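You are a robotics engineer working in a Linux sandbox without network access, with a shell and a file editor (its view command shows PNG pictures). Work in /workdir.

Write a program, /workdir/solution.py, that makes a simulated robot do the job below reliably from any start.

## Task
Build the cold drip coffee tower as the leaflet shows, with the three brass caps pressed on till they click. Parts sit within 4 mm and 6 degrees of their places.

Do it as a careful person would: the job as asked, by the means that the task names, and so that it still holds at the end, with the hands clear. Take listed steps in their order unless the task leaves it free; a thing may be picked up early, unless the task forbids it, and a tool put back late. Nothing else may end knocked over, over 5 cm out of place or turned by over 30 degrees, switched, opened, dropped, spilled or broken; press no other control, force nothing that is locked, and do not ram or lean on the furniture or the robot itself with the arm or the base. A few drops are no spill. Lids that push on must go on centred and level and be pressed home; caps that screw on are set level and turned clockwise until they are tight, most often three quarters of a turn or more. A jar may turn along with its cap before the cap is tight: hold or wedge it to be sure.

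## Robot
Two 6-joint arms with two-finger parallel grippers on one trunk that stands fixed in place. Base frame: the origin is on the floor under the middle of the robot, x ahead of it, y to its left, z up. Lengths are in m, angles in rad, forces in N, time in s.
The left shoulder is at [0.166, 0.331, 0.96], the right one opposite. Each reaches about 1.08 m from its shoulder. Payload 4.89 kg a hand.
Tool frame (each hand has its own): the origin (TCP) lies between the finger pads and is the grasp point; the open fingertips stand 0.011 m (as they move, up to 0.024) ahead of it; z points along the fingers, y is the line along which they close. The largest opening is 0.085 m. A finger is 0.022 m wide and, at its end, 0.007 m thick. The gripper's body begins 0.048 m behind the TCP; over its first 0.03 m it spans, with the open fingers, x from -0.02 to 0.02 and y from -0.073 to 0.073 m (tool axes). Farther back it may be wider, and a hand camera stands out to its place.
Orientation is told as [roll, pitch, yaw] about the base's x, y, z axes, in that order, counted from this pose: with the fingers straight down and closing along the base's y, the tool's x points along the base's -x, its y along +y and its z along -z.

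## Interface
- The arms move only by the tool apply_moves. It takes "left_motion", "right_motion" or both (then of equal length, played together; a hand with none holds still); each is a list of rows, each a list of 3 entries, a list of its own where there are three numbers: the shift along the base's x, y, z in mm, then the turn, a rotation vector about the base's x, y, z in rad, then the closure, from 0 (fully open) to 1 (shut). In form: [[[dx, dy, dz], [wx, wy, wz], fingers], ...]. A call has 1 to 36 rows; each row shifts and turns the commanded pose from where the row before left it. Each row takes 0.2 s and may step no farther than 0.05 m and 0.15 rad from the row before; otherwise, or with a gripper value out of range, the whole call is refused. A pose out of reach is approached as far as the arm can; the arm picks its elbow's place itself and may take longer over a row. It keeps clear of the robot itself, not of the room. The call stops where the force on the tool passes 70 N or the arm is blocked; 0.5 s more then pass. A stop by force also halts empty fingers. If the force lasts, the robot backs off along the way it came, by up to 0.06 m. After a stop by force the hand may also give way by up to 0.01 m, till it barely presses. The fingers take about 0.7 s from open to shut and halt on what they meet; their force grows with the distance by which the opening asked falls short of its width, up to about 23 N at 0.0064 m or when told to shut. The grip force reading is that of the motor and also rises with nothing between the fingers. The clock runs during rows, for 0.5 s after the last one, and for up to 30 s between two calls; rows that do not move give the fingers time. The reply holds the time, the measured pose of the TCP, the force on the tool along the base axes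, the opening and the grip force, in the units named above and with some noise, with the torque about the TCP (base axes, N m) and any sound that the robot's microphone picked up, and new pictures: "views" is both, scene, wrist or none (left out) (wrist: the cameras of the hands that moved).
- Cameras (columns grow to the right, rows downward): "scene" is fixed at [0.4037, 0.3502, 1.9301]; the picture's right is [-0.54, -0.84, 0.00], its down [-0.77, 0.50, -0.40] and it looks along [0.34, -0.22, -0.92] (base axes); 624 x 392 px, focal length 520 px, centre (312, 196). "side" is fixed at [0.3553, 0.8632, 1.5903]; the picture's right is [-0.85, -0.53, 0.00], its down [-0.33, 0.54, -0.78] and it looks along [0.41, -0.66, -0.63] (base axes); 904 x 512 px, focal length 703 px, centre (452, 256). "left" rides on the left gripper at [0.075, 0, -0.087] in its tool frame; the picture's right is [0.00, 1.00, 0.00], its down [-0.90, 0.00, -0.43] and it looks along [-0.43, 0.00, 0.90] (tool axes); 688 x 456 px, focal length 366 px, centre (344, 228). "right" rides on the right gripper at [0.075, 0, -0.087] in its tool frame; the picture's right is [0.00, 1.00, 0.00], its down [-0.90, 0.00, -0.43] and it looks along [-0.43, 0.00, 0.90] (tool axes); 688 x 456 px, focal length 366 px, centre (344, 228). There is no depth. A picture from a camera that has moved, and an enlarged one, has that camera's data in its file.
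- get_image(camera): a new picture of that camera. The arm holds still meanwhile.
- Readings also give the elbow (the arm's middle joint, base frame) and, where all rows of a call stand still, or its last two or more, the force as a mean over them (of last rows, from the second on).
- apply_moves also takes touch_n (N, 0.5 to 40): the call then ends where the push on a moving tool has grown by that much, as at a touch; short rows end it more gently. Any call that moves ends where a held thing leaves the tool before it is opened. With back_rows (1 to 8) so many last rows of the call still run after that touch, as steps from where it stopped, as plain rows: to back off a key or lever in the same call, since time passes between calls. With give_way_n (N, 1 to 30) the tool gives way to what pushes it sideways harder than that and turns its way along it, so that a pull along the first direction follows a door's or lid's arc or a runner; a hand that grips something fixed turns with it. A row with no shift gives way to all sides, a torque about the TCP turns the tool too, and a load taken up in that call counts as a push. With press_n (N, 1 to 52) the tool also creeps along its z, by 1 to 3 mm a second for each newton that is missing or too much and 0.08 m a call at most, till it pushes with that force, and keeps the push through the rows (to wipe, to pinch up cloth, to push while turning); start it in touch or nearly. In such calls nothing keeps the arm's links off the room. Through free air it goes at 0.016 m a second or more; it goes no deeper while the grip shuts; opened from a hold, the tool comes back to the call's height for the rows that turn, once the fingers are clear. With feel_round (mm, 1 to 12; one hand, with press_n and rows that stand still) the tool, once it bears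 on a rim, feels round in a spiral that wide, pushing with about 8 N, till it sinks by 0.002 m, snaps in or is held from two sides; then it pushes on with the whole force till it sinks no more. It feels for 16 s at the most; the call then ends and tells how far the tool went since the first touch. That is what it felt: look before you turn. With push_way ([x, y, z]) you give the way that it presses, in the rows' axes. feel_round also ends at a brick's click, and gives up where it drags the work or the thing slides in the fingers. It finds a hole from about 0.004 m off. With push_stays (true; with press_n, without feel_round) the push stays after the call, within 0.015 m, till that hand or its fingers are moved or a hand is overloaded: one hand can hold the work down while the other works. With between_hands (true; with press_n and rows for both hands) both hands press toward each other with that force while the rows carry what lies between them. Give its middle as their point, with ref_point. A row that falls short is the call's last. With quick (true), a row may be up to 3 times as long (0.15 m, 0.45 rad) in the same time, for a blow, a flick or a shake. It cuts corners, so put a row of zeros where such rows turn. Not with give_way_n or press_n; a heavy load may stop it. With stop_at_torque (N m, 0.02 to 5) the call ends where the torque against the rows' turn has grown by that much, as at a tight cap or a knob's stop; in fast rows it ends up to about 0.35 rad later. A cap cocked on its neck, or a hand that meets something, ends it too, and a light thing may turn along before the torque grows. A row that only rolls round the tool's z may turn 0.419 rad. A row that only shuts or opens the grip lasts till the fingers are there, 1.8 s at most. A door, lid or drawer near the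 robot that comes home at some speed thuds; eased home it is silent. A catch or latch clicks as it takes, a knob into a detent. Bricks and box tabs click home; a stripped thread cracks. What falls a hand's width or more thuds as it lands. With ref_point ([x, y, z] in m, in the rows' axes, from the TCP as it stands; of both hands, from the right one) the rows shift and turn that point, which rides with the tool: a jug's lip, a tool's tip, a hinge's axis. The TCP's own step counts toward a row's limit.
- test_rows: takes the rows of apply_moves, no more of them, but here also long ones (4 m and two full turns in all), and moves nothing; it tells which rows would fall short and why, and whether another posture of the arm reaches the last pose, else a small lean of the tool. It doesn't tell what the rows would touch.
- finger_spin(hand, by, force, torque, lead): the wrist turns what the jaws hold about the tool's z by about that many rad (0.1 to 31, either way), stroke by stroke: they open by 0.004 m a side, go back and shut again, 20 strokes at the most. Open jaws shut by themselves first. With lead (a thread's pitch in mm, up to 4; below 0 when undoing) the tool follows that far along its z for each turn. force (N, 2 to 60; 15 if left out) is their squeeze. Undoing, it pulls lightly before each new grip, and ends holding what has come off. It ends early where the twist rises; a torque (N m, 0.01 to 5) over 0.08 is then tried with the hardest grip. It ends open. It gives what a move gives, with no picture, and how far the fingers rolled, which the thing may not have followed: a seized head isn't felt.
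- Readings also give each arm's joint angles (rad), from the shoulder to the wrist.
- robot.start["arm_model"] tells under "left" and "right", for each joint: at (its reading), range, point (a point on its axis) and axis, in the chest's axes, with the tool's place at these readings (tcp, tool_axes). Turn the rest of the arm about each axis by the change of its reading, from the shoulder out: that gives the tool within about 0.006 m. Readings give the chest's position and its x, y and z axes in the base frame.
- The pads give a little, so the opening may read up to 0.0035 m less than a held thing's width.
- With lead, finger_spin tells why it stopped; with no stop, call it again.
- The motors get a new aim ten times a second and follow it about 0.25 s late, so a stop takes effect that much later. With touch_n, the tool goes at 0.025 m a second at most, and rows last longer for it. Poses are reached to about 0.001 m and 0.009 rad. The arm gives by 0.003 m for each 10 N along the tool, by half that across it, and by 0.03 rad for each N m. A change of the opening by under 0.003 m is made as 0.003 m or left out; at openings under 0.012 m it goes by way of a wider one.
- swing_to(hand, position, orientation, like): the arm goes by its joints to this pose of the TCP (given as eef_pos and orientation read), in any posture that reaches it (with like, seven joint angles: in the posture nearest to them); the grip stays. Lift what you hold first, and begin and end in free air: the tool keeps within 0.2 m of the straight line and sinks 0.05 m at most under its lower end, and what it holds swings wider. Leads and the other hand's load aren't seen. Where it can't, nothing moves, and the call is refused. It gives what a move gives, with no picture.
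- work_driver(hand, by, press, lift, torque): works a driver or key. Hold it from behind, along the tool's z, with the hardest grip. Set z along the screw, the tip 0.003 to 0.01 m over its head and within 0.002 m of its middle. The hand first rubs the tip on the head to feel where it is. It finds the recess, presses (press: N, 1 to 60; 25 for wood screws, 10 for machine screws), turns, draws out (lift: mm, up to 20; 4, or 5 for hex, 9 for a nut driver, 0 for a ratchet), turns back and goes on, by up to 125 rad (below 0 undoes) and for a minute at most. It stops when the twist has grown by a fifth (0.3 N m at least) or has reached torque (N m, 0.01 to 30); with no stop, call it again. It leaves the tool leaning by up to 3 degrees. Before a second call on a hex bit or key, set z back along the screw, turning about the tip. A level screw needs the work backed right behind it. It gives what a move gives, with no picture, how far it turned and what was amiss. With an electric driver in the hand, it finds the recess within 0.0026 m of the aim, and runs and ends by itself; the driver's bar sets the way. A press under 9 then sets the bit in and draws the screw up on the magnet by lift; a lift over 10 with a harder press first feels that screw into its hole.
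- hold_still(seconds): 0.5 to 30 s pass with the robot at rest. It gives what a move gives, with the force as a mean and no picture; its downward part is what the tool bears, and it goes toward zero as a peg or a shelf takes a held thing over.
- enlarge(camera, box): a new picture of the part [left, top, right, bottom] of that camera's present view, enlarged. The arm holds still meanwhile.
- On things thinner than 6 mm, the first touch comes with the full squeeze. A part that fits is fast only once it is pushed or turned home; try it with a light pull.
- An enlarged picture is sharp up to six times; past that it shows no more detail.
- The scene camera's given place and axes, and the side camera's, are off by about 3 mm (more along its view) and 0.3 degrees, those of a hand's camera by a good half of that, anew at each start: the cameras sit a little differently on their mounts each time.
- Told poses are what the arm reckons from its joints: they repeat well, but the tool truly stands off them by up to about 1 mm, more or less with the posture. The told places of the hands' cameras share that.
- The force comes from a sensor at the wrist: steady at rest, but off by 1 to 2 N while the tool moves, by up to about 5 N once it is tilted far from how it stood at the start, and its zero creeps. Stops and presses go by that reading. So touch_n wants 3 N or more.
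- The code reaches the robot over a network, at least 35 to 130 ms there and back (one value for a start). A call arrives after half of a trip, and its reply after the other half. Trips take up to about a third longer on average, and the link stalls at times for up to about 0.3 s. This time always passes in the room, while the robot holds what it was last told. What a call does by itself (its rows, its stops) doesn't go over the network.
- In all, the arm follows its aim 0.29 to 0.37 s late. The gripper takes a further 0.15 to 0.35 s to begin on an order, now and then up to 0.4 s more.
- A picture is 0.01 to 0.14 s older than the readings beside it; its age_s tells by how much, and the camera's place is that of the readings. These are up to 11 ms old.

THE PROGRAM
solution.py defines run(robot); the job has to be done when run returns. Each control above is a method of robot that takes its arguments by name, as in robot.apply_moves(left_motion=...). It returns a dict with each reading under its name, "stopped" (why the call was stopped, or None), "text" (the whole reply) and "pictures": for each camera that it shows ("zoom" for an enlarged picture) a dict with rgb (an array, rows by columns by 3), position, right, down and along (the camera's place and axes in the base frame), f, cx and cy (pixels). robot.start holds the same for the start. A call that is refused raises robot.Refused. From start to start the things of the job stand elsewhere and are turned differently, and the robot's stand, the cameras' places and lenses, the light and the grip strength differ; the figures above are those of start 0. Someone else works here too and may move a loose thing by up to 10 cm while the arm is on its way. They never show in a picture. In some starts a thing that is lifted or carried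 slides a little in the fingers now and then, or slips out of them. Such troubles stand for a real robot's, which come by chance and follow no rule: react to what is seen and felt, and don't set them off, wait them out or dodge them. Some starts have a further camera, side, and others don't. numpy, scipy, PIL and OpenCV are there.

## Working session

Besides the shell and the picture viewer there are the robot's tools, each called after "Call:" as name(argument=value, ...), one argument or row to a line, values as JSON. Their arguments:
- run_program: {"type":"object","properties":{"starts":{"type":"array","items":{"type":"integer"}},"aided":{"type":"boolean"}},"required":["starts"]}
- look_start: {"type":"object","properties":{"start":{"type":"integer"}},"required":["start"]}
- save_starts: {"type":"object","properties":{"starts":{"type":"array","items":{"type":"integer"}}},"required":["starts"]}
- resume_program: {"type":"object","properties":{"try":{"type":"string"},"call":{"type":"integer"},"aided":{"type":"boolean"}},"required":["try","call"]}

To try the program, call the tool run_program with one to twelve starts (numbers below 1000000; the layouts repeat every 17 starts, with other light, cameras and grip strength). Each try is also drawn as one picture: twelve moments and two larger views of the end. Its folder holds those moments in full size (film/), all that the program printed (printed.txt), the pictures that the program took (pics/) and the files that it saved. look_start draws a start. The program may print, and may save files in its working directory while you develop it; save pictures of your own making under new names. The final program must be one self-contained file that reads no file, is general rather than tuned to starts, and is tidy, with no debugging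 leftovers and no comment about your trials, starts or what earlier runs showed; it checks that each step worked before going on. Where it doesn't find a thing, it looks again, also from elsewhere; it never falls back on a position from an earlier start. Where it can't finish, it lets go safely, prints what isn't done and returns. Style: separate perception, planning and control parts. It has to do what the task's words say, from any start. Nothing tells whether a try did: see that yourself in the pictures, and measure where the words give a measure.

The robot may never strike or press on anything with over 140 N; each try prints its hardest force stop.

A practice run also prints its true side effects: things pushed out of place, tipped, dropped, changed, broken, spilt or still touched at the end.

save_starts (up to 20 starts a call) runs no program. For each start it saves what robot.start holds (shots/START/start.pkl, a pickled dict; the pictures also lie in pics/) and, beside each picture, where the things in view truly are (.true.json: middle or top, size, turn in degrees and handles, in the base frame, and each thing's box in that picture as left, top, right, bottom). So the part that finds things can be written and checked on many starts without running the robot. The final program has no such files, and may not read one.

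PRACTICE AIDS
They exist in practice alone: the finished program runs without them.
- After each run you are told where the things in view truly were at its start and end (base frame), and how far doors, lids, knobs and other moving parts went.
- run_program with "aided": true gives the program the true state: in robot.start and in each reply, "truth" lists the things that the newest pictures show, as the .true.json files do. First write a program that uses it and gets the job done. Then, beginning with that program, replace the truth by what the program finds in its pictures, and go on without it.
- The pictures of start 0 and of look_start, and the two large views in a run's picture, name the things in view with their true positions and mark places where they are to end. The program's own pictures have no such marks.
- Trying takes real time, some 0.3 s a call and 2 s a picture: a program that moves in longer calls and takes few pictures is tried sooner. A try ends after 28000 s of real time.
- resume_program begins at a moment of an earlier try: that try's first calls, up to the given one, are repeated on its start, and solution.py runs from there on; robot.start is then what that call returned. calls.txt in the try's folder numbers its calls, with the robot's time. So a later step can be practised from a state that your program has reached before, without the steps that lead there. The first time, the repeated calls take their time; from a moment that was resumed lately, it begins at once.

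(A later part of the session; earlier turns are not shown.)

```bash
cd /workdir && cat src/d_perception.py src/g_control.py
```

```text
# ============================================================================
# Perception
# ============================================================================

# The limits of each colour in (brightness, red over green, green over blue), against the table's grey.
COLOURS = {
    "grey": [(-0.7, 0.25), (-0.06, 0.06), (-0.06, 0.06)],
    "white": [(0.17, 2), (-0.03, 0.09), (-0.05, 0.09)],
    "black": [(-4, -0.55), (-0.12, 0.08), (-0.15, 0.08)],
    "steel": [(-1.6, -0.1), (-0.1, 0.07), (-0.15, 0.07)],
    "glass": [(-0.8, 0.6), (-0.25, -0.045), (-0.1, 0.1)],
    "walnut": [(-1.7, 0.1), (0.16, 0.5), (0.0, 0.29)],
    "beech": [(-0.9, 0.5), (0.1, 0.25), (0.2, 0.44)],
    "brass": [(-1.6, 1), (0.02, 0.45), (0.4, 2)],
}
COLOUR_BLUR = (0.1, 0.03, 0.05)


def in_sight(eye, points, things):
    """Which points have nothing opaque between them and the eye."""
    marks, rays = np.r_[1:8, 8:60:2.5, 60:300:5] * MM, eye - points
    probes = points[:, None] + unit(rays)[:, None] * np.minimum(marks, norm(rays)[:, None])[..., None]
    inside = distance_to(things, probes.reshape(-1, 3), 1 * MM, opaque=True) < -0.3 * MM
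    return ~inside.reshape(-1, len(marks)).any(1)


class View:
    """A picture and the camera that took it."""

    def __init__(self, picture, camera, blockers=np.zeros((0, 4)), grey=None):
        self.picture, self.rgb = picture, np.asarray(picture["rgb"])
        self.focal, self.centre = picture["f"], np.array([picture["cx"], picture["cy"]])
        self.size = np.array(self.rgb.shape[1::-1])
        self.camera, self.eye, self.blockers, self.grey = camera, camera[:3, 3], blockers, grey
        self.gradients, self.shares = {}, {}

    def taken_from(self, camera, blockers):
        """The same picture, with the camera and the robot thought to be elsewhere."""
        return View(self.picture, camera, blockers, self.grey)

    def tints(self):
        red, green, blue = cv2.split(np.log(cv2.GaussianBlur(self.rgb.astype(np.float32), (0, 0), 0.7) + 8))
        return np.dstack([(red + green + blue) / 3, red - green, green - blue])

    def share(self, colour):
        """For each pixel, how well it fits the colour, from 0 to 1."""
        if colour not in self.shares:
            tints, (low, high) = self.tints() - np.float32(self.grey), np.float32(COLOURS[colour]).T
            depth = np.minimum(tints - low, high - tints) / np.float32(COLOUR_BLUR)
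            self.shares[colour] = np.clip(0.5 + depth.min(2), 0, 1).astype(np.float16)
        return self.shares[colour]

    def at(self, image, points):
        columns, rows = self.project(points)[0].astype(int).T
        return image[rows, columns].astype(float)

    def robot_mask(self):
        mask = np.zeros(self.rgb.shape[:2], np.uint8)
        for pixel, depth, radius in zip(*self.project(self.blockers[:, :3]), self.blockers[:, 3]):
            if depth > radius + 15 * MM:
                cv2.circle(mask, tuple(map(int, pixel)), int(self.focal * (1.15 * radius + 1.5 * MM) / depth), 1, -1)
        return mask

    def mask(self, things, colour=None, floor=0.0):
        """The pixels of the things' solids that have this colour, if one is named, and rise over the floor's height."""
        mask = np.zeros(self.rgb.shape[:2], np.uint8)
        for thing in things:
            for solid in thing.shape.solids:
                corners = carry(thing.pose, solid.hull)
                pixels, depth = self.project(corners)
                if colour in (None, solid.colour) and depth.min() > 20 * MM and corners[:, 2].max() > floor + 2 * MM:
                    hull = cv2.convexHull(pixels.astype(np.int32))
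                    cv2.fillConvexPoly(mask, hull, 1)
                    cv2.polylines(mask, [hull], True, 1, 4)
        return mask

    def uncovered(self, things, floor=0.0):
        return 1 - (self.robot_mask() | self.mask(things, floor=floor))

    def project(self, points):
        """Pixels (from the picture's corner) and depths of points."""
        local = (points - self.eye) @ self.camera[:3, :3]
        depth = np.maximum(local[..., 2], 1e-3)
        return self.centre + self.focal * local[..., :2] / depth[..., None], depth

    def pixel_size(self, point):
        return self.project(point)[1] / self.focal

    def frames(self, pixels, border=3):
        return np.all((pixels > border) & (pixels < self.size - border), -1)

    def pixel_motion(self, points, motions):
        """How the pixels of points move with their motions (points by motions by 3)."""
        pixels, depth = self.project(points)
        local = motions @ self.camera[:3, :3]
        sideways = local[..., :2] - ((pixels - self.centre) / self.focal)[:, None] * local[..., 2:]
        return sideways * (self.focal / depth)[:, None, None]

    def behind_robot(self, points):
        rays, centres = points - self.eye, self.blockers[:, :3] - self.eye
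        along = unit(rays) @ centres.T
        hit = np.sum(centres ** 2, 1) - along ** 2 < (self.blockers[:, 3] + 1.5 * MM) ** 2
        return np.any(hit & (along > 0) & (along < norm(rays)[:, None]), 1)

    def sees(self, points, things):
        """Which points lie in the picture with nothing opaque before them."""
        seen = self.frames(self.project(points)[0]) & ~self.behind_robot(points)
        seen[seen] = in_sight(self.eye, points[seen], things)
        return seen

    def tensor(self, shrink):
        """The products of the gradients, summed over brightness and colour, in the picture shrunk by this factor."""
        if shrink not in self.gradients:
            image = cv2.resize(self.rgb.astype(np.float32), None, fx=1 / shrink, fy=1 / shrink,
                               interpolation=cv2.INTER_AREA)
            image = np.log(cv2.GaussianBlur(image, (0, 0), 0.8) + 30)
            grey = image.mean(2, keepdims=True)
            image = np.concatenate([grey, 1.2 * cv2.GaussianBlur(image - grey, (0, 0), 0.6)], 2)
            dx, dy = (cv2.Scharr(image, -1, *order, scale=1 / 32) for order in ((1, 0), (0, 1)))
            self.gradients[shrink] = np.dstack([(dx * dx).sum(2), (dx * dy).sum(2), (dy * dy).sum(2)])
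        return self.gradients[shrink]

    def contrast(self, pixels, normals, detail):
        """Squared contrast across and along edges through the pixels, at a scale of `detail` pixels."""
        shrink = 2 ** max(int(np.log2(max(detail, 1))), 0)
        where = (pixels / shrink - 0.5).astype(np.float32)
        xx, xy, yy = np.moveaxis(cv2.remap(self.tensor(shrink), where, None, cv2.INTER_LINEAR), -1, 0)
        nx, ny = normals[:, :1], normals[:, 1:]
        across = xx * nx * nx + 2 * xy * nx * ny + yy * ny * ny
        return across, xx + yy - across


FAINT_EDGE = 0.022


@dataclass
class Freedom:
    """How a pose may be wrong: twists of one standard deviation about a pivot."""
    twists: np.ndarray
    pivot: np.ndarray

    @classmethod
    def about(cls, pose, shifts, turns=(0, 0, 0)):
        """Shifts (mm) along and turns (degrees) about the axes of a pose."""
        axes, none = pose[:3, :3].T, np.zeros((3, 3))
        twists = np.block([[axes * np.c_[shifts] * MM, none], [none, axes * np.c_[turns] * DEG]])
        return cls(twists[norm(twists) > 0], pose[:3, 3].copy())

    @classmethod
    def level(cls, pivot, across, up, swing=0.0, lean=0.0):
        """Shifts across and up (mm), a swing about the upright and a lean (degrees)."""
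        sizes = np.r_[across * MM, across * MM, up * MM, lean * DEG, lean * DEG, swing * DEG]
        twists = np.diag(sizes)[[0, 1, 5, 2, 3, 4]]
        return cls(twists[norm(twists) > 0], np.array(pivot))

    def motions(self, points):
        return self.twists[:, :3] + np.cross(self.twists[:, 3:], (points - self.pivot)[:, None])

    def apply(self, pose, amounts):
        return twisted(pose, amounts @ self.twists, self.pivot)


@dataclass
class Fit:
    """A motion that brings some things onto their picture, and the share of their edges that bear it out."""
    motion: np.ndarray
    support: float = 0.0
    seen: float = 0.0


class EdgeFitter:
    """Finds the common motion that lays some things' edges on the edges in some views.

    Without being moved, the things may seem wider by about `swell`, and higher by about `rise`.
    """

    def __init__(self, parts, views, others=(), swell=0.3 * MM, rise=0.4 * MM):
        self.parts, self.views, self.others, self.swell, self.rise = parts, views, list(others), swell, rise

    def edges(self, motion):
        """For each view, the edge points that it sees after the motion, with their directions and weights."""
        moved, result = [part.moved(motion) for part in self.parts], []
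        for view in self.views:
            outlines = []
            for part, there in zip(self.parts, moved):
                points, tangents, outward, weights = part.shape.outline(carry(inverse(there.pose), view.eye))
                directions = np.stack([tangents, outward], 1) @ there.pose[:3, :3].T
                outlines.append((carry(part.pose, points), directions, weights))
            points, directions, weights = (np.concatenate(column) for column in zip(*outlines))
            seen = view.sees(carry(motion, points), self.others + moved)
            if seen.sum() >= 8:
                result.append((view, points[seen], directions[seen], weights[seen]))
        return result

    @staticmethod
    def in_picture(view, points, directions):
        along = unit(view.pixel_motion(points, directions[:, :1])[:, 0])
        return *view.project(points), along[:, ::-1] * [1, -1]

    def search(self, start, freedom, amounts, detail):
        """The best score of the edges at any row of amounts, and that row."""
        scores, total = np.zeros(len(amounts)), 1e-9
        for view, points, directions, weights in self.edges(start):
            points = carry(start, points)
            pixels, depth, normals = self.in_picture(view, points, directions)
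            moved = pixels[:, None] + amounts @ view.pixel_motion(points, freedom.motions(points))
            across, along = view.contrast(moved, normals, detail * view.focal / np.median(depth))
            scores += weights @ (np.maximum(across - 3 * along, 0) / (across + along + (2 * FAINT_EDGE) ** 2))
            total += weights.sum()
        best = np.argmax(scores / total - 0.004 * np.sum(amounts ** 2, 1))
        return scores[best] / (total + 20), amounts[best]

    def measure(self, view, points, directions, reach):
        """The offsets (m) from model edges to the picture's nearest edges, and how clear those are."""
        pixels, depth, normals = self.in_picture(view, points, directions)
        scale = view.focal / np.median(depth)
        detail = max(reach * scale / 4, 1.0)
        spread = max(reach * scale, 2.0)
        offsets = np.linspace(-1.5, 1.5, 19) * spread
        across, along = view.contrast(pixels[:, None] + normals[:, None] * offsets[:, None], normals, detail)
        strength = np.sqrt(np.maximum(across, 0))
        clear = np.maximum(across - 2 * along, 0) / (across + along + FAINT_EDGE ** 2)
        peak = (strength[:, 1:-1] >= strength[:, :-2]) & (strength[:, 1:-1] > strength[:, 2:])
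        merit = peak * (clear * strength ** 0.25)[:, 1:-1] * np.exp(-(offsets[1:-1] / spread) ** 2)
        rows, best = np.arange(len(points)), merit.argmax(1) + 1
        before, top, after = (strength[rows, best + k] for k in (-1, 0, 1))
        fine = np.clip(0.5 * (after - before) / np.maximum(2 * top - before - after, 1e-9), -1, 1)
        offset = (offsets[best] + fine * (offsets[1] - offsets[0])) * depth / view.focal
        return normals * (depth / view.focal)[:, None], offset, clear[rows, best] * peak.any(1), spread / scale

    def refine(self, start, freedom, amounts, reaches):
        fit, amounts = Fit(freedom.apply(start, amounts)), np.r_[amounts, 0, 0]
        for reach in reaches:
            edges = self.edges(fit.motion)
            for _ in range(3):
                matrix, pull, found, total = np.eye(len(amounts)), -amounts, 0.0, 0.0
                for view, points, directions, weights in edges:
                    points = carry(fit.motion, points)
                    seeming = np.stack([self.swell * directions[:, 1], self.rise * Z + 0 * points], 1)
                    normals, offset, clear, spread = self.measure(view, points + amounts[-2:] @ seeming, directions, reach)
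                    motions = np.concatenate([freedom.motions(points), seeming], 1)
                    slopes = np.einsum("nkj,nj->nk", view.pixel_motion(points, motions), normals)
                    near = 1 / (1 + (2.5 * offset / spread) ** 2)
                    noise = np.hypot(0.15 * MM, spread / 4) ** 2 * max(len(points) / 12, 1)
                    weighted = slopes.T * (weights * clear * near / noise)
                    matrix, pull = matrix + weighted @ slopes, pull + weighted @ offset
                    found += weights @ (np.minimum(clear / 0.4, 1) * (np.abs(offset) < 0.6 * spread))
                    total += weights.sum()
                amounts = amounts + np.linalg.solve(matrix, pull)
                fit = Fit(freedom.apply(start, amounts[:-2]), found / max(total, 1), total)
        return fit

    def trials(self, freedom, searched, step):
        """Rows of amounts along the first few twists, in steps of this size."""
        lever = np.r_[1, 1, 1, [0.7 * max(part.shape.radius for part in self.parts)] * 3]
        return grid(*[steps(2.5, min(step / size, 2.5)) if k < searched else [0.0]
                      for k, size in enumerate(norm(freedom.twists * lever))])

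    def fit(self, freedom, searched=2, step=1.0 * MM, start=np.eye(4)):
        """Searches along the first few twists, then refines all of them."""
        _, amounts = self.search(start, freedom, self.trials(freedom, searched, step), step)
        return self.refine(start, freedom, amounts, [1.5 * step, 0.9 * MM, 0.5 * MM])


class PadEdges:
    """The straight edges of the open finger pads, as the hand's camera sees them."""

    LINES = [((11.5, 43.7, -25), (11.5, 43.7, 5)), ((11.5, 48.8, -25), (11.5, 48.8, 5)),
             ((-10.5, 42.6, -20), (-10.5, 42.6, 5)), ((-5.5, 42.6, 11), (6.5, 42.6, 11)),
             ((11.5, 44, 7.2), (11.5, 48.4, 7.2)), ((11.5, 44, -26.4), (11.5, 48.4, -26.4))]
    at, colour, trust = np.zeros(3), "glass", 1.0
    hull = corners = np.array([[-11, -50, -27], [11, 50, 11]]) * MM

    def edges(self, eye):
        for (start, end), side in itertools.product(self.LINES, (1, -1)):
            start, end = (np.array(point) * [1, side, 1] * MM for point in (start, end))
            for share in (0, 1 / 3, 2 / 3):
                yield line_edge(start + share * (end - start), start + (share + 1 / 3) * (end - start))


SHAPES["pads"] = Shape(PadEdges())


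def calibrate_mount(views):
    """Where a hand's camera truly sits in the tool frame, from its views of the open fingers."""
    views = [View(view.picture, CAMERA_MOUNT) for view in views]
    freedom = Freedom.about(CAMERA_MOUNT, (2, 2, 2.5), (0.15, 0.15, 0.15))
    fit = EdgeFitter([Thing("pads", np.eye(4))], views, swell=0, rise=0).fit(freedom, searched=3, step=0.6 * MM)
    return inverse(fit.motion) @ CAMERA_MOUNT if fit.support > 0.4 else CAMERA_MOUNT




# ============================================================================
# Control
# ============================================================================

class Trouble(Exception):
    """Something didn't go as planned; the job takes stock and tries again."""


class NoWay(Trouble):
    """There is no free way for an arm; it hasn't moved."""


class Hopeless(Exception):
    """The job can't be finished."""


MOST_ROWS, ROW_SHIFT, ROW_TURN = 36, 0.044, 0.13


def eased(length):
    """Shares of a way that would take `length` rows at full speed, with a gentle start and end."""
    for count in itertools.count(1):
        speeds = np.minimum(np.minimum(np.arange(count), np.arange(count)[::-1]) / 2.5 + 0.2, 1)
        if speeds.sum() >= length:
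            return np.cumsum(speeds) / speeds.sum()


def straight(start, end, pace=1.0):
    length = max(apart(start, end) / ROW_SHIFT, norm(turn_between(start, end)) / ROW_TURN)
    return [blend(start, end, share) for share in eased(length / pace)]


def swept(arm, start, end, pace):
    """The tool's poses, row by row, while the joints go evenly from start to end."""
    joints = np.linspace(start, end, 60)
    poses = arm.poses(joints)
    turns = Rotation.from_matrix(poses[1:, :3, :3] @ poses[:-1, :3, :3].transpose(0, 2, 1)).magnitude()
    rows = np.max([norm(np.diff(poses[:, :3, 3], axis=0)) / ROW_SHIFT, turns / ROW_TURN,
                   np.abs(np.diff(joints, axis=0)).max(1) / 0.2], 0)
    marks = np.r_[0, np.cumsum(rows + 1e-9)]
    shares = np.interp(eased(marks[-1] / pace) * marks[-1], marks, np.linspace(0, 1, len(marks)))
    return list(arm.poses(start + shares[:, None] * (end - start)))


class Body:
    """The robot: its readings, its moves and its pictures."""

    def __init__(self, robot):
        self.robot, self.reading = robot, robot.start
        self.closures = {hand: 1 - min(self.opening(hand) / FULL_OPENING, 1) for hand in HANDS}
        self.mounts, self.greys = dict.fromkeys(HANDS, CAMERA_MOUNT), {}
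        self.slipped, self.sounds = False, []

    def tool(self, hand):
        rotation = Rotation.from_euler("xyz", self.reading[f"{hand}_orientation"]).as_matrix()
        return frame(self.reading[f"{hand}_eef_pos"], rotation @ FINGERS_DOWN)

    def joints(self, hand):
        return np.delete(self.reading[f"{hand}_joint angles"], 2)

    def arm(self, hand):
        return Arm(hand, bool(self.joints(hand)[4] < 0))

    def opening(self, hand):
        return self.reading[f"{hand}_grip_width"]

    @property
    def clicked(self):
        return bool({"click", "snap"} & set(self.sounds))

    def call(self, control, **arguments):
        try:
            reply = getattr(self.robot, control)(**arguments)
        except self.robot.Refused as refusal:
            raise Trouble(f"the robot refused a move ({refusal})") from None
        self.reading = {**self.reading, **reply}
        self.sounds += reply.get("heard", "").replace(",", " ").split()
        self.slipped |= "left the tool" in (reply["stopped"] or "")
        return reply

    def follow(self, paths, **options):
        """Leads each hand through its poses, one a row; tells why the move was stopped, if it was."""
        count = max(map(len, paths.values()))
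        for rows in np.array_split(np.arange(count), -(-count // MOST_ROWS)):
            motions = {}
            for hand, path in paths.items():
                poses = [self.tool(hand)] + [path[min(row, len(path) - 1)] for row in rows]
                motions[f"{hand}_motion"] = [
                    [((after - before)[:3, 3] / MM).tolist(), turn_between(before, after).tolist(), self.closures[hand]]
                    for before, after in zip(poses, poses[1:])]
            stopped = self.call("apply_moves", **motions, **options)["stopped"]
            if stopped:
                return stopped
        return None

    def go(self, paths, **options):
        """Like follow, for moves that must arrive."""
        stopped = self.follow(paths, **options)
        for hand, path in paths.items():
            if stopped or apart(self.tool(hand), path[-1]) > 6 * MM:
                raise Trouble(f"the {hand} hand didn't arrive ({stopped})")

    def move(self, hand, pose, pace=0.5):
        self.go({hand: straight(self.tool(hand), pose, pace)})

    def feel_along(self, hand, pose, force):
        """Goes slowly straight to a pose, and gives up at a touch."""
        start = self.tool(hand)
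        count = int(apart(start, pose) / (4.5 * MM)) + 2
        self.go({hand: [blend(start, pose, share) for share in np.linspace(0, 1, count)[1:]]}, touch_n=force)

    def press_down(self, hand, force):
        """Presses straight down with this force, and eases off again."""
        path = [shifted(self.tool(hand), -Z * depth) for depth in np.linspace(0, 5 + 0.8 * force, 30)[1:] * MM]
        if not self.follow({hand: path}, touch_n=force):
            self.follow({hand: [shifted(self.tool(hand), (self.tool(hand) - path[-1])[:3, 3])]})

    def travel(self, arm, corners, pace):
        path = []
        for start, end in zip(corners, corners[1:]):
            leg = swept(arm, start, end, pace)
            if path and len(path + leg) > MOST_ROWS:
                self.go({arm.hand: path})
                path = []
            path += leg
        self.go({arm.hand: path})

    def swing(self, arm):
        """Swings an arm's wrist over, into the posture of this one."""
        pose = arm.poses(arm.threshold[None])[0]
        angles = Rotation.from_matrix(pose[:3, :3] @ FINGERS_DOWN).as_euler("xyz")
        self.call("swing_to", hand=arm.hand, position=pose[:3, 3].tolist(), orientation=angles.tolist(),
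                  like=np.insert(arm.threshold, 2, 0).tolist())
        if self.arm(arm.hand) != arm:
            raise Trouble(f"the {arm.hand} wrist didn't swing over")

    def stand(self, hand, rows=1, **options):
        return self.call("apply_moves", **{f"{hand}_motion": [[[0, 0, 0], [0, 0, 0], self.closures[hand]]] * rows}, **options)

    def set_fingers(self, hand, opening):
        closure = float(np.clip(1 - opening / FULL_OPENING, 0, 1))
        if abs(closure - self.closures[hand]) > 0.01:
            self.closures[hand] = closure
            self.stand(hand)
            self.slipped = False

    def seen_tool(self, hand, picture):
        """The tool's pose for a picture of its camera, whose axes are told more finely than the tool's own."""
        axes = np.c_[picture["right"], picture["down"], picture["along"]] @ CAMERA_MOUNT[:3, :3].T
        return frame(self.tool(hand)[:3, 3], Rotation.from_matrix(axes).as_matrix())

    def hand_balls(self, hand, tool):
        return placed_balls(tool[None], hand_balls(min(round(self.opening(hand), 3), FULL_OPENING)))[0]

    def look(self, hand):
        """A view from a hand's camera, and the tool's pose in it."""
        picture = self.stand(hand, views="wrist")["pictures"][hand]
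        tool = self.seen_tool(hand, picture)
        return View(picture, tool @ self.mounts[hand], self.hand_balls(hand, tool)[:-3], self.greys.get(hand)), tool

    def overlook(self):
        """A view from the fixed camera."""
        picture = self.call("get_image", camera="scene")["pictures"]["scene"]
        camera = frame(picture["position"], np.c_[picture["right"], picture["down"], picture["along"]])
        balls = [self.hand_balls(hand, self.tool(hand)) for hand in HANDS]
        balls += [self.arm(hand).balls(self.joints(hand)[None])[0] for hand in HANDS]
        return View(picture, camera, np.vstack(balls), self.greys.get("scene"))
```

```bash
cd /workdir && cat src/e_finding.py && cat dev/dbg.py dev/rp.py
```

```text
def table_grey(views, height):
    """The tint of the bare table in the views of one camera."""
    places, samples = grid(np.arange(0.62, 1.1, 0.015), np.arange(-0.45, 0.55, 0.015), [height]), []
    for view in views:
        samples.append(view.at(view.tints(), places[view.sees(places, [])]))
    samples = np.vstack(samples)
    warmth = samples[:, 1] + samples[:, 2]
    grey = np.median(samples[warmth < np.median(warmth)], 0)
    for _ in range(3):
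        grey = np.median(samples[norm((samples - grey) / [0.4, 0.06, 0.06]) < 1], 0)
    return grey


@cache
def colour_samples(kind, lean=0):
    """For each colour of a thing at rest on a level at the origin, points that have this colour."""
    samples = {}
    for solid in SHAPES[kind].solids:
        if solid.colour:
            samples.setdefault(solid.colour, []).append(solid.samples(rest_pose(kind, lean)))
    return {colour: np.vstack(points) for colour, points in samples.items()}


def body_points(thing):
    """For each colour of a thing, points in the room that have this colour."""
    pose = thing.pose @ inverse(rest_pose(thing.kind))
    return {colour: carry(pose, points) for colour, points in colour_samples(thing.kind).items()}


def all_points(things):
    return np.vstack([points for thing in things for points in body_points(thing).values()])


def colour_match(thing, views, others):
    """How well the views show a thing's colours where it is thought to be."""
    matches = []
    for colour, points in body_points(thing).items():
        shares = np.concatenate([view.at(view.share(colour), points[view.sees(points, others)]) for view in views])
        matches.append((shares.sum() + 0.5) / (len(shares) + 1))
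    return np.prod(matches) ** (1 / len(matches))


class Evidence:
    """What some views show over the table, level by level, apart from the things already known."""

    CORNER, CELL, CELLS, RIM = np.array([0.59, -0.69]), 3 * MM, (190, 460), 100

    def __init__(self, views, known):
        self.views, self.masks, self.levels = views, [view.uncovered(known) for view in views], {}

    def level(self, colour, height):
        """Maps of how many views show the colour at this height, and of how many see there at all."""
        key = colour, round(height / MM)
        if key not in self.levels:
            size, total = np.add(self.CELLS, 2 * self.RIM), 0
            corner = np.r_[self.CORNER - self.RIM * self.CELL, height]
            for view, mask in zip(self.views, self.masks):
                lens = np.array([[view.focal, 0, view.centre[0] - 0.5], [0, view.focal, view.centre[1] - 0.5], Z])
                warp = lens @ view.camera[:3, :3].T @ np.c_[Y * self.CELL, X * self.CELL, corner - view.eye]
                image = np.dstack([view.share(colour) * mask, mask]).astype(np.float32)
                ahead = np.add.outer(warp[2, 1] * np.arange(size[0]), warp[2, 0] * np.arange(size[1])) > -warp[2, 2]
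                total = total + ahead[..., None] * cv2.warpPerspective(
                    image, warp, tuple(size[::-1]), flags=cv2.INTER_LINEAR | cv2.WARP_INVERSE_MAP)
            self.levels[key] = total
        return self.levels[key]

    def share(self, colour, points, stride=1, prior=0.0):
        """The colour's share among the points, with their origin at each cell in turn."""
        total = 0
        for x, y, z in points:
            row, column = self.RIM + round(x / self.CELL), self.RIM + round(y / self.CELL)
            total = total + self.level(colour, z)[row:row + self.CELLS[0]:stride, column:column + self.CELLS[1]:stride]
        doubt = 0.3 * len(points)
        return (total[..., 0] + prior * doubt) / (total[..., 1] + doubt)

    def distinct(self, kind, pose, floor, stride):
        """How clearly a thing so posed would stand out: a board from its plane, others from the floor."""
        solid = SHAPES[kind].solids[0]
        if isinstance(solid, Block):
            return 1 - self.share(solid.colour, carry(pose, solid.border(9 * MM)), stride, prior=0.5)
        hull, ways = carry(pose, SHAPES[kind].hull), circle(1, 0, 16)
        around = hull[np.argmax(ways @ hull.T, 1)] + 12 * MM * ways
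        around[:, 2] = hull[:, 2].min()
        return self.share(floor, around, stride, prior=0.5)

    def candidates(self, kind, lean, height, floor, count, square=False):
        """The likeliest poses of a thing that rests at this lean on a level."""
        samples, radius = colour_samples(kind, lean), SHAPES[kind].radius
        stride = 2 if radius > 0.07 and (lean % 180 or kind in YAW_PERIODS) else 1
        period = 0 if square else YAW_PERIODS.get(kind, 2 * np.pi if lean % 180 else 0)
        yaws = np.linspace(0, period, int(period * radius / (4 * MM * stride)) + 1, endpoint=False)
        best, best_yaw = 0, 0
        for yaw in yaws:
            pose = upright(Z * height, yaw)
            inside = np.prod([self.share(colour, carry(pose, points), stride) for colour, points in samples.items()], 0)
            distinct = self.distinct(kind, pose @ rest_pose(kind, lean), floor, stride)
            scores = inside ** (1 / len(samples)) * (0.15 + 0.85 * distinct)
            best, best_yaw = np.maximum(best, scores), np.where(scores > best, yaw, best_yaw)
        peaks = np.argwhere((best == ndimage.maximum_filter(best, 7)) & (best > max(0.5 * best.max(), 0.12)))
        peaks = sorted(map(tuple, peaks), key=lambda peak: -best[peak])[:count]
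        return [upright(np.r_[self.CORNER + np.multiply(peak, stride * self.CELL), height], best_yaw[peak])
                @ rest_pose(kind, lean) for peak in peaks]


def closest_views(thing, views, others, count):
    """The views that show the thing largest and most whole."""
    points = all_points([thing])
    merits = [view.sees(points, others).mean() / view.pixel_size(thing.middle) for view in views]
    return [views[k] for k in np.argsort(merits)[::-1][:count] if merits[k] > 0.6 * max(merits)]


@dataclass
class Sighting:
    """A thing as some views show it: how well its edges, its colours and its silhouette agree with them."""
    thing: Thing
    support: float
    colour: float
    overlap: float
    ambiguous: bool

    @property
    def merit(self):
        """From 1 up, the thing is surely there."""
        sure = {"cap": 0.35, "globe": 0.2, "glass rack": 0.36, "chamber": 0.38, "leaflet": 0.27}
        return self.support * np.sqrt(self.colour) / sure.get(self.thing.kind, 0.42)

    @property
    def rank(self):
        """Tells the best of several sightings of one kind."""
        return self.merit * self.overlap ** 3


def resting(thing, across):
    """How a thing at rest may be off: so far across (mm), and a little in height and lean unless it lies squarely."""
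    square = thing.kind in FIXTURES or lean_of(thing.pose) < 1 * DEG
    loose = not square and not is_lying_cap(thing)
    swing = min(across * MM / thing.shape.radius / DEG, 10) if not square or thing.kind in YAW_PERIODS else 0
    return Freedom.level(thing.middle, across, 0.2 * across * loose, swing, 0.4 * across * loose)


def is_lying_cap(thing):
    return thing.kind == "cap" and abs(lean_of(thing.pose) - np.pi / 2) < 1 * DEG


class Patch:
    """The part of a view about a round thing, with each pixel's share of the thing's colours."""

    SIZE = 128

    def __init__(self, view, thing, others, reach):
        self.view, self.scale = view, view.pixel_size(thing.middle) * self.SIZE / 2.3 / (thing.shape.radius + reach)
        self.corner = view.project(thing.middle)[0] - self.SIZE / 2 / self.scale
        share = np.max([view.share(solid.colour) for solid in thing.shape.solids], 0)
        warp = np.c_[np.eye(2) * self.scale, (0.5 - self.corner) * self.scale - 0.5]
        self.share, self.shown = (cv2.warpAffine(image.astype(np.float32), warp, (self.SIZE,) * 2)
                                  for image in (share, view.uncovered(others, thing.bottom)))

    def pixels(self, points):
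        return (self.view.project(points)[0] - self.corner) * self.scale

    def silhouette(self, thing):
        mask = np.zeros_like(self.share)
        for solid in thing.shape.solids:
            rings = np.round(8 * self.pixels(carry(thing.pose, solid.hull)) - 4).astype(np.int32).reshape(-1, 16, 2)
            for pair in zip(rings, np.roll(rings, 1, 0)):
                cv2.fillConvexPoly(mask, cv2.convexHull(np.vstack(pair)), 1, shift=3)
        return mask

    def gains(self, thing, shifts):
        """For each shift, how much of its colours the thing's silhouette covers, less how much else."""
        gains = cv2.filter2D((self.share - 0.4) * self.shown, -1, self.silhouette(thing), borderType=cv2.BORDER_CONSTANT)
        return ndimage.map_coordinates(gains, self.pixels(thing.middle + shifts).T[::-1], order=1)

    def areas(self, thing):
        """The area that the silhouette shares with the colours about it, and the area of both, its rim left out."""
        inside = self.silhouette(thing)
        depth = ndimage.distance_transform_edt(inside) - ndimage.distance_transform_edt(1 - inside)
        core, around = self.shown * (depth > 1.2 + 0.8 * self.scale), self.shown * (depth < 0) * (depth > -7)
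        return np.sum(core * self.share), np.sum(core + around * self.share)


def overlap(thing, patches):
    return np.divide(*np.sum([patch.areas(thing) for patch in patches] + [(1, 1)], 0))


def spun(thing, yaw, shift=(0, 0, 0)):
    """The motion that turns a thing about the upright through its middle, and shifts it."""
    return twisted(np.eye(4), np.r_[shift, Z * yaw], thing.middle)


def likely_turns(thing, patches, reach):
    """The motions that best lay a tipped thing on its colours: the best of all, and the best one end for end."""
    yaws, shifts = np.arange(0, 360, 6) * DEG, grid(*[steps(reach, 1 * MM)] * 2, [0])
    gains = np.array([sum(patch.gains(thing.moved(spun(thing, yaw)), shifts) for patch in patches) for yaw in yaws])
    best = gains.max(1)
    other = np.where(np.cos(yaws - yaws[best.argmax()]) < -0.7, best, -np.inf)
    return [spun(thing, yaws[k], shifts[gains[k].argmax()]) for k in (best.argmax(), other.argmax())]


def fit_lying_cap(thing, views, others, patches):
    """The fits, with their scores, of a lying cap either way round."""
    for start in likely_turns(thing, patches, 12 * MM) + [np.eye(4)]:
        fit = EdgeFitter([thing], views, others).fit(resting(thing.moved(start), 1), 3, 0.8 * MM, start)
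        yield fit, fit.support * fit.seen ** 0.7 * overlap(thing.moved(fit.motion), patches) ** 3


def fit_square(thing, views, others):
    """The fits, with their scores, of the base or a plate in each quarter turn, as its pins or holes tell them."""
    whole, marks = EdgeFitter([thing], views, others), Thing(f"{thing.kind} marks", thing.pose)
    rough = whole.fit(resting(thing, 3.5), 3, 1.5 * MM).motion
    for quarter in range(4):
        start = rough @ thing.pose @ turn(Z * quarter * np.pi / 2) @ inverse(thing.pose)
        fit = EdgeFitter([marks], views, others).fit(Freedom.level(carry(rough, thing.middle), 1.2, 0, 2.2), 3, 1.5 * MM, start)
        score = (fit.support * fit.seen + 3 * (quarter == 0)) / (fit.seen + 20)
        yield whole.fit(resting(thing.moved(fit.motion), 0.8), 3, 1.0 * MM, fit.motion), score


def confirm(thing, views, others):
    """Fits a thing near a guessed pose, also in the other turns that look much alike, and rates the result."""
    close = closest_views(thing, views, others, 3)
    patches = [Patch(view, thing, others, 12 * MM) for view in close if thing.kind not in YAW_PERIODS]
    if patches and is_lying_cap(thing):
        scored = fit_lying_cap(thing, close, others, patches)
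    elif thing.kind in ("base", "plate"):
        scored = fit_square(thing, close, others)
    else:
        slack, period = 2.5 if thing.kind == "leaflet" else 1, YAW_PERIODS.get(thing.kind, 2 * np.pi)
        fitter, freedom = EdgeFitter([thing], close, others), resting(thing, 3.5 * slack)
        fits = [fitter.fit(freedom, 3, 1.5 * slack * MM, spun(thing, yaw)) for yaw in np.arange(0, 6.2, period)]
        scored = [(max(fits, key=lambda each: each.support), 1)]
    (fit, score), *rivals = sorted(scored, key=lambda each: -each[1])
    thing = thing.moved(fit.motion)
    colour = colour_match(thing, close or views, others)
    ambiguous = any(1.4 * each > score and norm(turn_between(fit.motion, rival.motion)) > 30 * DEG
                    for rival, each in rivals)
    return Sighting(thing, fit.support * min(fit.seen / 15, 1), colour, overlap(thing, patches), ambiguous)


def collides(thing, others):
    points = all_points([thing])
    twins = any(other.kind == thing.kind and norm(other.middle - thing.middle) < 18 * MM for other in others)
    return twins or np.mean(distance_to(others, points, 1 * MM) < -1 * MM) > 0.15


class Finder:
    """Looks through the views taken so far for the things that the world lacks."""

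    # How the things lie ready that don't stand on the table: the lean, the height and the colour of what is under them.
    USUAL_REST = {"plate": (0, STAND_HEIGHT * MM, "grey"), "long post": (0, 10 * MM, "white"),
                  "short post": (0, 10 * MM, "white"), "cap": (90, 0, "grey"), "leaflet": (-62, 0, "grey")}

    def __init__(self, world, close_views, far_views, checked=()):
        self.world, self.close_views, self.views = world, close_views, close_views + far_views
        self.checked = checked

    def was_checked(self, thing):
        return any(norm(thing.middle - place) < 15 * MM for place in self.checked)

    def guesses(self, kind, count):
        """Batches of poses to try for a kind of thing, the more usual ones first."""
        evidence = Evidence(self.views, self.world.things)
        if kind in RACK_SLOTS:
            yield self.world.free_slots(kind)
        lean, height, floor = self.USUAL_REST.get(kind, (0, 0, "grey"))
        if kind in FIXTURES:
            yield evidence.candidates(kind, lean, TABLE_HEIGHT, floor, count + 2, square=True)
        yield evidence.candidates(kind, lean, TABLE_HEIGHT + height, floor, 2 * count + 1)

    def find(self, kind):
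        """Adds the sure sightings of a kind to the world, and returns the doubtful ones, best first."""
        doubtful = []
        for batch in self.guesses(kind, self.world.missing()[kind]):
            sightings = [confirm(Thing(kind, pose), self.close_views, self.world.things) for pose in batch]
            for sighting in sorted(sightings, key=lambda each: -each.rank):
                if sighting.merit > 0.62 and not collides(sighting.thing, self.world.things):
                    if sighting.merit < 1 or (sighting.ambiguous and not self.was_checked(sighting.thing)):
                        doubtful.append(sighting)
                        continue
                    self.world.add(sighting.thing)
                    if kind not in self.world.missing():
                        return []
        return sorted(doubtful, key=lambda each: -each.merit)


def fit_illusion(thing, view, others):
    """How much nearer or farther the view shows a thing whose place is known, as a fit along the line of sight."""
    ray = unit(thing.middle - view.eye)
    twists = np.r_[[np.r_[ray * 2.5 * MM, 0, 0, 0]], Freedom.level(thing.middle, 0.2, 0).twists]
    fit = EdgeFitter([thing], [view], others).fit(Freedom(twists, thing.middle), 1, 0.8 * MM)
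    return Fit(frame(ray * (ray @ fit.motion[:3, 3])), fit.support, fit.seen)


def slides(thing, tool, opening):
    """The motions by which a held thing may have slid down and swung round, and still be what parts the pads."""
    pivot, closing, lengthwise = carry(tool, Z * 10 * MM), tool[:3, 1], thing.pose[:3, 2]
    if abs(lengthwise @ closing) > 0.7:
        lengthwise = tool[:3, 2]
    length = 20 * MM if thing.kind == "plate" else max(thing.shape.high[2], 20 * MM)
    for along, across, swing in grid(steps(length, 11 * MM), steps(11 * MM, 11 * MM), steps(90, 15) * DEG):
        shift = along * lengthwise + across * np.cross(closing, lengthwise)
        motion = twisted(np.eye(4), np.r_[0, 0, 0, closing * swing], pivot) @ frame(shift)
        moved = thing.moved(motion)
        if moved.middle[2] < thing.middle[2] + 8 * MM and abs(pad_gap(moved, tool, opening) + 1 * MM) < 2 * MM:
            yield motion


def fit_in_hand(thing, tool, opening, view, others, usual_support):
    """Fits a held thing; tells too whether it has slid or turned between the pads."""
    def freedom(slide, swing):
        twists = Freedom.about(tool, (slide, 0.3, slide), (0.3, swing, 0.3)).twists
        return Freedom(twists[[0, 2, 4, 1, 3, 5]], carry(tool, Z * 10 * MM))

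    fitter, wide = EdgeFitter([thing], [view], others, rise=0), freedom(3.2, 3.5)
    kept = fitter.fit(freedom(0.7, 0.7), 3, 0.8 * MM)
    if kept.support > 0.85 * usual_support:
        return kept, False
    trials = fitter.trials(wide, 3, 2.5 * MM)
    starts = sorted(slides(thing, tool, opening), key=lambda start: -fitter.search(start, wide, trials, 2.5 * MM)[0])
    fits = [fitter.fit(wide, 3, 1.5 * MM, start) for start in [np.eye(4)] + starts[:12]]
    slid = fitter.fit(freedom(1.5, 1.5), 3, 0.8 * MM, max(fits, key=partial(weight_of, kept)).motion)
    return (slid, True) if weight_of(kept, slid) > kept.support + 0.1 else (kept, False)


def weight_of(rival, fit):
    """A fit's support, lessened where it rests on far fewer edges than its rival's."""
    return fit.support * min(fit.seen / (0.6 * rival.seen + 5), 1)


def fit_bearers(step, built, view, things):
    """Fits the tower about a step's place as a whole, then each part that is to bear the next one.

    Gives the whole's fit and the bearers as this view shows them.
    """
    seat = step.target(built)[:3, 3]
    near = [part for part in built.values() if part.position[2] + part.shape.high[2] > seat[2] - 40 * MM]
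    others = [thing for thing in things if thing not in near]
    whole = EdgeFitter(near, [view], others).fit(Freedom.level(seat, 1.6, 0, 0.2))
    motion = whole.motion if whole.support > 0.3 else np.eye(4)
    shown = {part: part.moved(motion) for part in near}
    bearers = {}
    for name in step.bearers:
        part = shown[built[name]]
        around = others + [each for each in shown.values() if each is not part]
        own = EdgeFitter([part], [view], around).fit(Freedom.level(seat, 0.5, 0))
        bearers[name] = part.moved(own.motion) if own.support > 0.35 else part
    return whole, bearers
# ---- development wrapper (never part of the final file)
import time, pickle, traceback, os, re
_L=open('log.txt','w'); _S=dict(n=0,truth=None,t=0,job=None,recs=[],t0=time.time(),c0=time.process_time())
np.set_printoptions(precision=1,suppress=True,linewidth=200)
def log(*a): print(*a,file=_L,flush=True)
_NAMES={'tower base':'base','tower plate':'plate','drip funnel':'funnel','coffee chamber':'chamber','filter sieve':'sieve','drip spreader':'spreader','water globe':'globe','globe stopper':'stopper'}
def _wrap(cls,name,before=None,after=None):
    f=getattr(cls,name) if cls else globals()[name]
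    def g(*a,**k):
        if before: before(*a,**k)
        r=f(*a,**k)
        if after: after(r,*a,**k)
        return r
    setattr(cls,name,g) if cls else globals().__setitem__(name,g)
def _call(r,self,control,**k):
    _S['n']+=1; _S['t']=r.get('t',_S['t'])
    for c,pic in r.get('pictures',{}).items(): _S['truth']=r.get('truth'); _S[c]=_S.get(c,0)+1; pic['name']='%s%d'%(c,_S[c])
    if control in('get_image','enlarge','test_rows'): return
    h='left' if 'left_motion' in k else 'right'
    extra={a:b for a,b in r.items() if not re.match('left|right|chest|t$|text|pictures|stopped|truth',a)}
    if r['stopped'] or extra or 'press_n' in k: log('    #%d t=%.0f'%(_S['n'],_S['t']),{a:b for a,b in k.items() if 'motion' not in a},'|',(r['stopped'] or '').split(';')[0].replace('the force on the tool changed by as much as was asked','touch'),extra,'F',r.get(h+'_force'),'z %.1f'%(r[h+'_eef_pos'][2]/MM))
_wrap(Body,'call',after=_call)
def _true(th):
    T=_S['truth']; T=T['things'] if isinstance(T,dict) else T or []
    c=[t for t in T if _NAMES.get(t['name'],t['name'])==th.kind]
    if not c: return ''
    t=min(c,key=lambda t:norm(np.array(t['centre'])-th.middle)); 
    return 'err %s tilt %s'%((th.middle-t['centre'])/MM,t['tilt'])
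def _show(tag,r,parts,v,others,pivot):
    p=parts[-1]; q=p.moved(r.motion)
    log('     ',tag,v.picture.get('name'),p.kind,len(parts),'d',(carry(r.motion,pivot)-pivot)/MM,'w%.1f'%(norm(turn_between(np.eye(4),r.motion))/DEG),'sup %.2f n %d'%(r.support,r.seen),'lean %.1f'%(lean_of(q.pose)/DEG),_true(q))
    _S['recs'].append(dict(tag=tag,name=v.picture.get('name'),camera=v.camera,blockers=v.blockers,grey=v.grey,parts=[(t.kind,t.pose) for t in parts],others=[(t.kind,t.pose) for t in others],motion=r.motion,truth=_S['truth']))
import sys
def _fit(r,self,freedom,*a,**k):
    who=sys._getframe(2).f_code.co_name
    if who in('grasp','verify','fit_bearers','fit_illusion'): _show(who,r,self.parts,self.views[0],self.others,freedom.pivot)
_wrap(EdgeFitter,'fit',after=_fit)
_wrap(None,'fit_in_hand',after=lambda r,th,tool,o,v,others,usual: _show('SLID' if r[1] else 'hand',r[0],[th],v,others,th.position))
def _conf(r,th,views,others,*a):
    if sys._getframe(2).f_code.co_name=='pick': _show('pre c%.2f'%r.colour,Fit(r.thing.pose@inverse(th.pose),r.support),[th],views[0],others,th.middle)
    elif _S['job'].built: log('      sight',th.kind,r.thing.middle/MM,'lean %.0f yaw %.0f sup %.2f col %.2f ov %.2f'%(lean_of(r.thing.pose)/DEG,np.arctan2(*r.thing.pose[1::-1,2])/DEG,r.support,r.colour,r.overlap),_true(r.thing))
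_wrap(None,'confirm',after=_conf)
def _tilt(g):
    z=g.hold[:3,2]; x=g.hold[:3,0]; return 'E' if abs(g.hold[2,1])>.9 else round(np.degrees(np.arctan2(-x[2],-z[2])))
def _desc(p): return '+'.join(f'{x.arm.hand[0]}{"F"*x.arm.flipped}{_tilt(x.grip)}/h{x.grip.hold[2,3]/MM:.0f}/{x.cost:.1f}' for x in p) or 'FAIL'
_wrap(None,'plan_transfers',after=lambda r,th,*a,**k: log('  plan',th.kind,th.middle/MM,_desc(r)))
def _step(self,step):
    log('STEP',step.name,'#%d t=%.0f real=%.0f cpu=%.0f'%(_S['n'],_S['t'],time.time()-_S['t0'],time.process_time()-_S['c0']))
    pickle.dump(dict(things=[(t.kind,t.pose,t.placed) for t in self.world.things],built={k:self.world.things.index(v) for k,v in self.built.items() if v in self.world.things},mounts=self.body.mounts,greys=self.body.greys,closures=self.body.closures),open('state%03d.pkl'%_S['n'],'wb'))
    pickle.dump(_S['recs'],open('recs.pkl','wb'))
_wrap(Job,'fit_part',before=_step)
_wrap(Handler,'lower',after=lambda r,self,*a,**k: log('    lowered to %.1f'%(r/MM),'lateral',(self.body.tool(self.load.arm.hand)-a[0])[:2,3]/MM))
_wrap(Pilot,'look_at',after=lambda r,self,p,*a,**k: log('  look',p.mean(0)/MM,len(p),r and (r.picture['name'],r.eye/MM),self.world.missing()))
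_wrap(Body,'set_fingers',after=lambda r,self,h,o: o==0 and log('    shut #%d'%_S['n'],self.opening(h)/MM,self.reading[h+'_grasp_force']))
_wrap(Trouble,'__init__',before=lambda self,*a: log('  !! #%d'%_S['n'],*a))
_wrap(Job,'__init__',after=lambda r,self,robot: _S.update(job=self))
def _vrec(v): return dict(name=v.picture.get('name'),camera=v.camera,blockers=v.blockers,grey=v.grey)
def _truths(kinds):
    T=_S['truth']; T=T['things'] if isinstance(T,dict) else T or []
    return [t for t in T if _NAMES.get(t['name'],t['name']) in kinds]
_recover=Scout.recover
def _recover2(self,lost):
    w=self.world; n=_S['n']; rec=_S['rec']=dict(things=[(t.kind,t.pose) for t in w.things],lost={lost.kind:[lost.pose]},far=[],views=[],truth=[],missing={lost.kind:1})
    before=list(w.things); c0=time.process_time()
    try: _recover(self,lost)
    finally:
        rec['found']=[(t.kind,t.pose) for t in w.things if t not in before]; pickle.dump(rec,open('search%03d.pkl'%n,'wb'))
        loose={(tuple(t['centre']),t['tilt']) for t in rec['truth'] if all(norm(b.middle-t['centre'])>12*MM for b in before if b.kind==lost.kind)}
        log('  SEARCH',n,lost.kind,'from',lost.middle/MM,'looks',len(rec['views']),'cpu %.0f'%(time.process_time()-c0),'found',[(Thing(k,p).middle/MM,round(lean_of(p)/DEG)) for k,p in rec['found']],'truth',list(loose)[:3])
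Scout.recover=_recover2
def _added(r,self,view):
    _S['rec']['views'].append(_vrec(view)); _S['rec']['truth']+=_truths([self.kind])
    for g in self.guesses[:1]:
        e=np.hstack([c.rate(self.kind,g[None,:3],self.axes(g[None]),1,128) for c in self.clues])
        log('      best',g[:3]/MM,'lean %.0f'%(norm(g[3:5])/DEG),' '.join('%.0f(%.0f)'%(100*a,10*b) for a,b in e.T if b>.2))
_wrap(Hunt,'add',after=_added)
def _noway0(r,th,others):
    if not r:
        j=_S['job']; st=j.steps_left()[0]
        pickle.dump(dict(kind=th.kind,pose=th.pose,others=[(t.kind,t.pose) for t in others],target=st.target(j.built),depth=st.depth*MM),open('noway%03d.pkl'%_S['n'],'wb'))
    else: log('  righting',_desc([r]),'lean %.0f'%(lean_of(r.target)/DEG))
_wrap(None,'plan_righting',after=_noway0)
RESUME=None
def _resume(self):
    j=_S['job']; s=pickle.load(open(RESUME,'rb')); self.world.things[:]=[Thing(*t) for t in s['things']]
    j.built.update({k:self.world.things[i] for k,i in s['built'].items()}); self.body.mounts,self.body.greys,self.body.closures=s['mounts'],s['greys'],s['closures']
_run=run
def run(robot):
    if RESUME: Scout.survey=_resume
    try: _run(robot)
    except Exception: traceback.print_exc(limit=-4); traceback.print_exc(file=_L)
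    log('END #%d t=%.0f real=%.0f cpu=%.0f'%(_S['n'],_S['t'],time.time()-_S['t0'],time.process_time()-_S['c0']))
    pickle.dump(_S['recs'],open('recs.pkl','wb'))
    print('built',len(_S['job'].built)-1,'t=%.0f'%_S['t'])
"""helpers to replay a run offline"""
from data import *; from viz import draw
import os
def picfile(run,name):
    import re; c,k=re.match(r'([a-z]+)(\d+)',name).groups()
    fs=sorted(glob.glob(f'/workdir/runs/{run}/pics/*_{c}.png'),key=lambda f:int(os.path.basename(f).split('_')[0])); fs=[f for f in fs if not os.path.basename(f).startswith('000_')]
    return fs[int(k)-1]
def state(run,n):
    s=pickle.load(open(f'/workdir/runs/{run}/state{n:03d}.pkl','rb')); w=World(); w.things=[Thing(*t) for t in s['things']]
    return w,{k:w.things[i] for k,i in s['built'].items()},s
def recs(run): return pickle.load(open(f'/workdir/runs/{run}/recs.pkl','rb'))
def view_of(run,r): return View(load(picfile(run,r['name'])),r['camera'],r['blockers'],r['grey'])
def things(l): return [Thing(*t) for t in l]
def show(run,names,out='/tmp/o.png',cols=3,scale=0.7):
    from mont import mont; mont([picfile(run,n) for n in names],out,cols,scale,1.3)
def run_survey(run):
    f=sorted(glob.glob(f'/workdir/runs/{run}/state*.pkl'))[0]; s=pickle.load(open(f,'rb')); V=[]
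    for h in HANDS:
        for k in range(2,6):
            p=load(picfile(run,f'{h}{k}')); cam=told_camera(p); T=cam@inverse(CAMERA_MOUNT)
            V.append(View(p,T@s['mounts'][h],placed_balls(T[None],hand_balls(0.0852))[0][:-3],s['greys'][h]))
    return V,things(s['things'])
```

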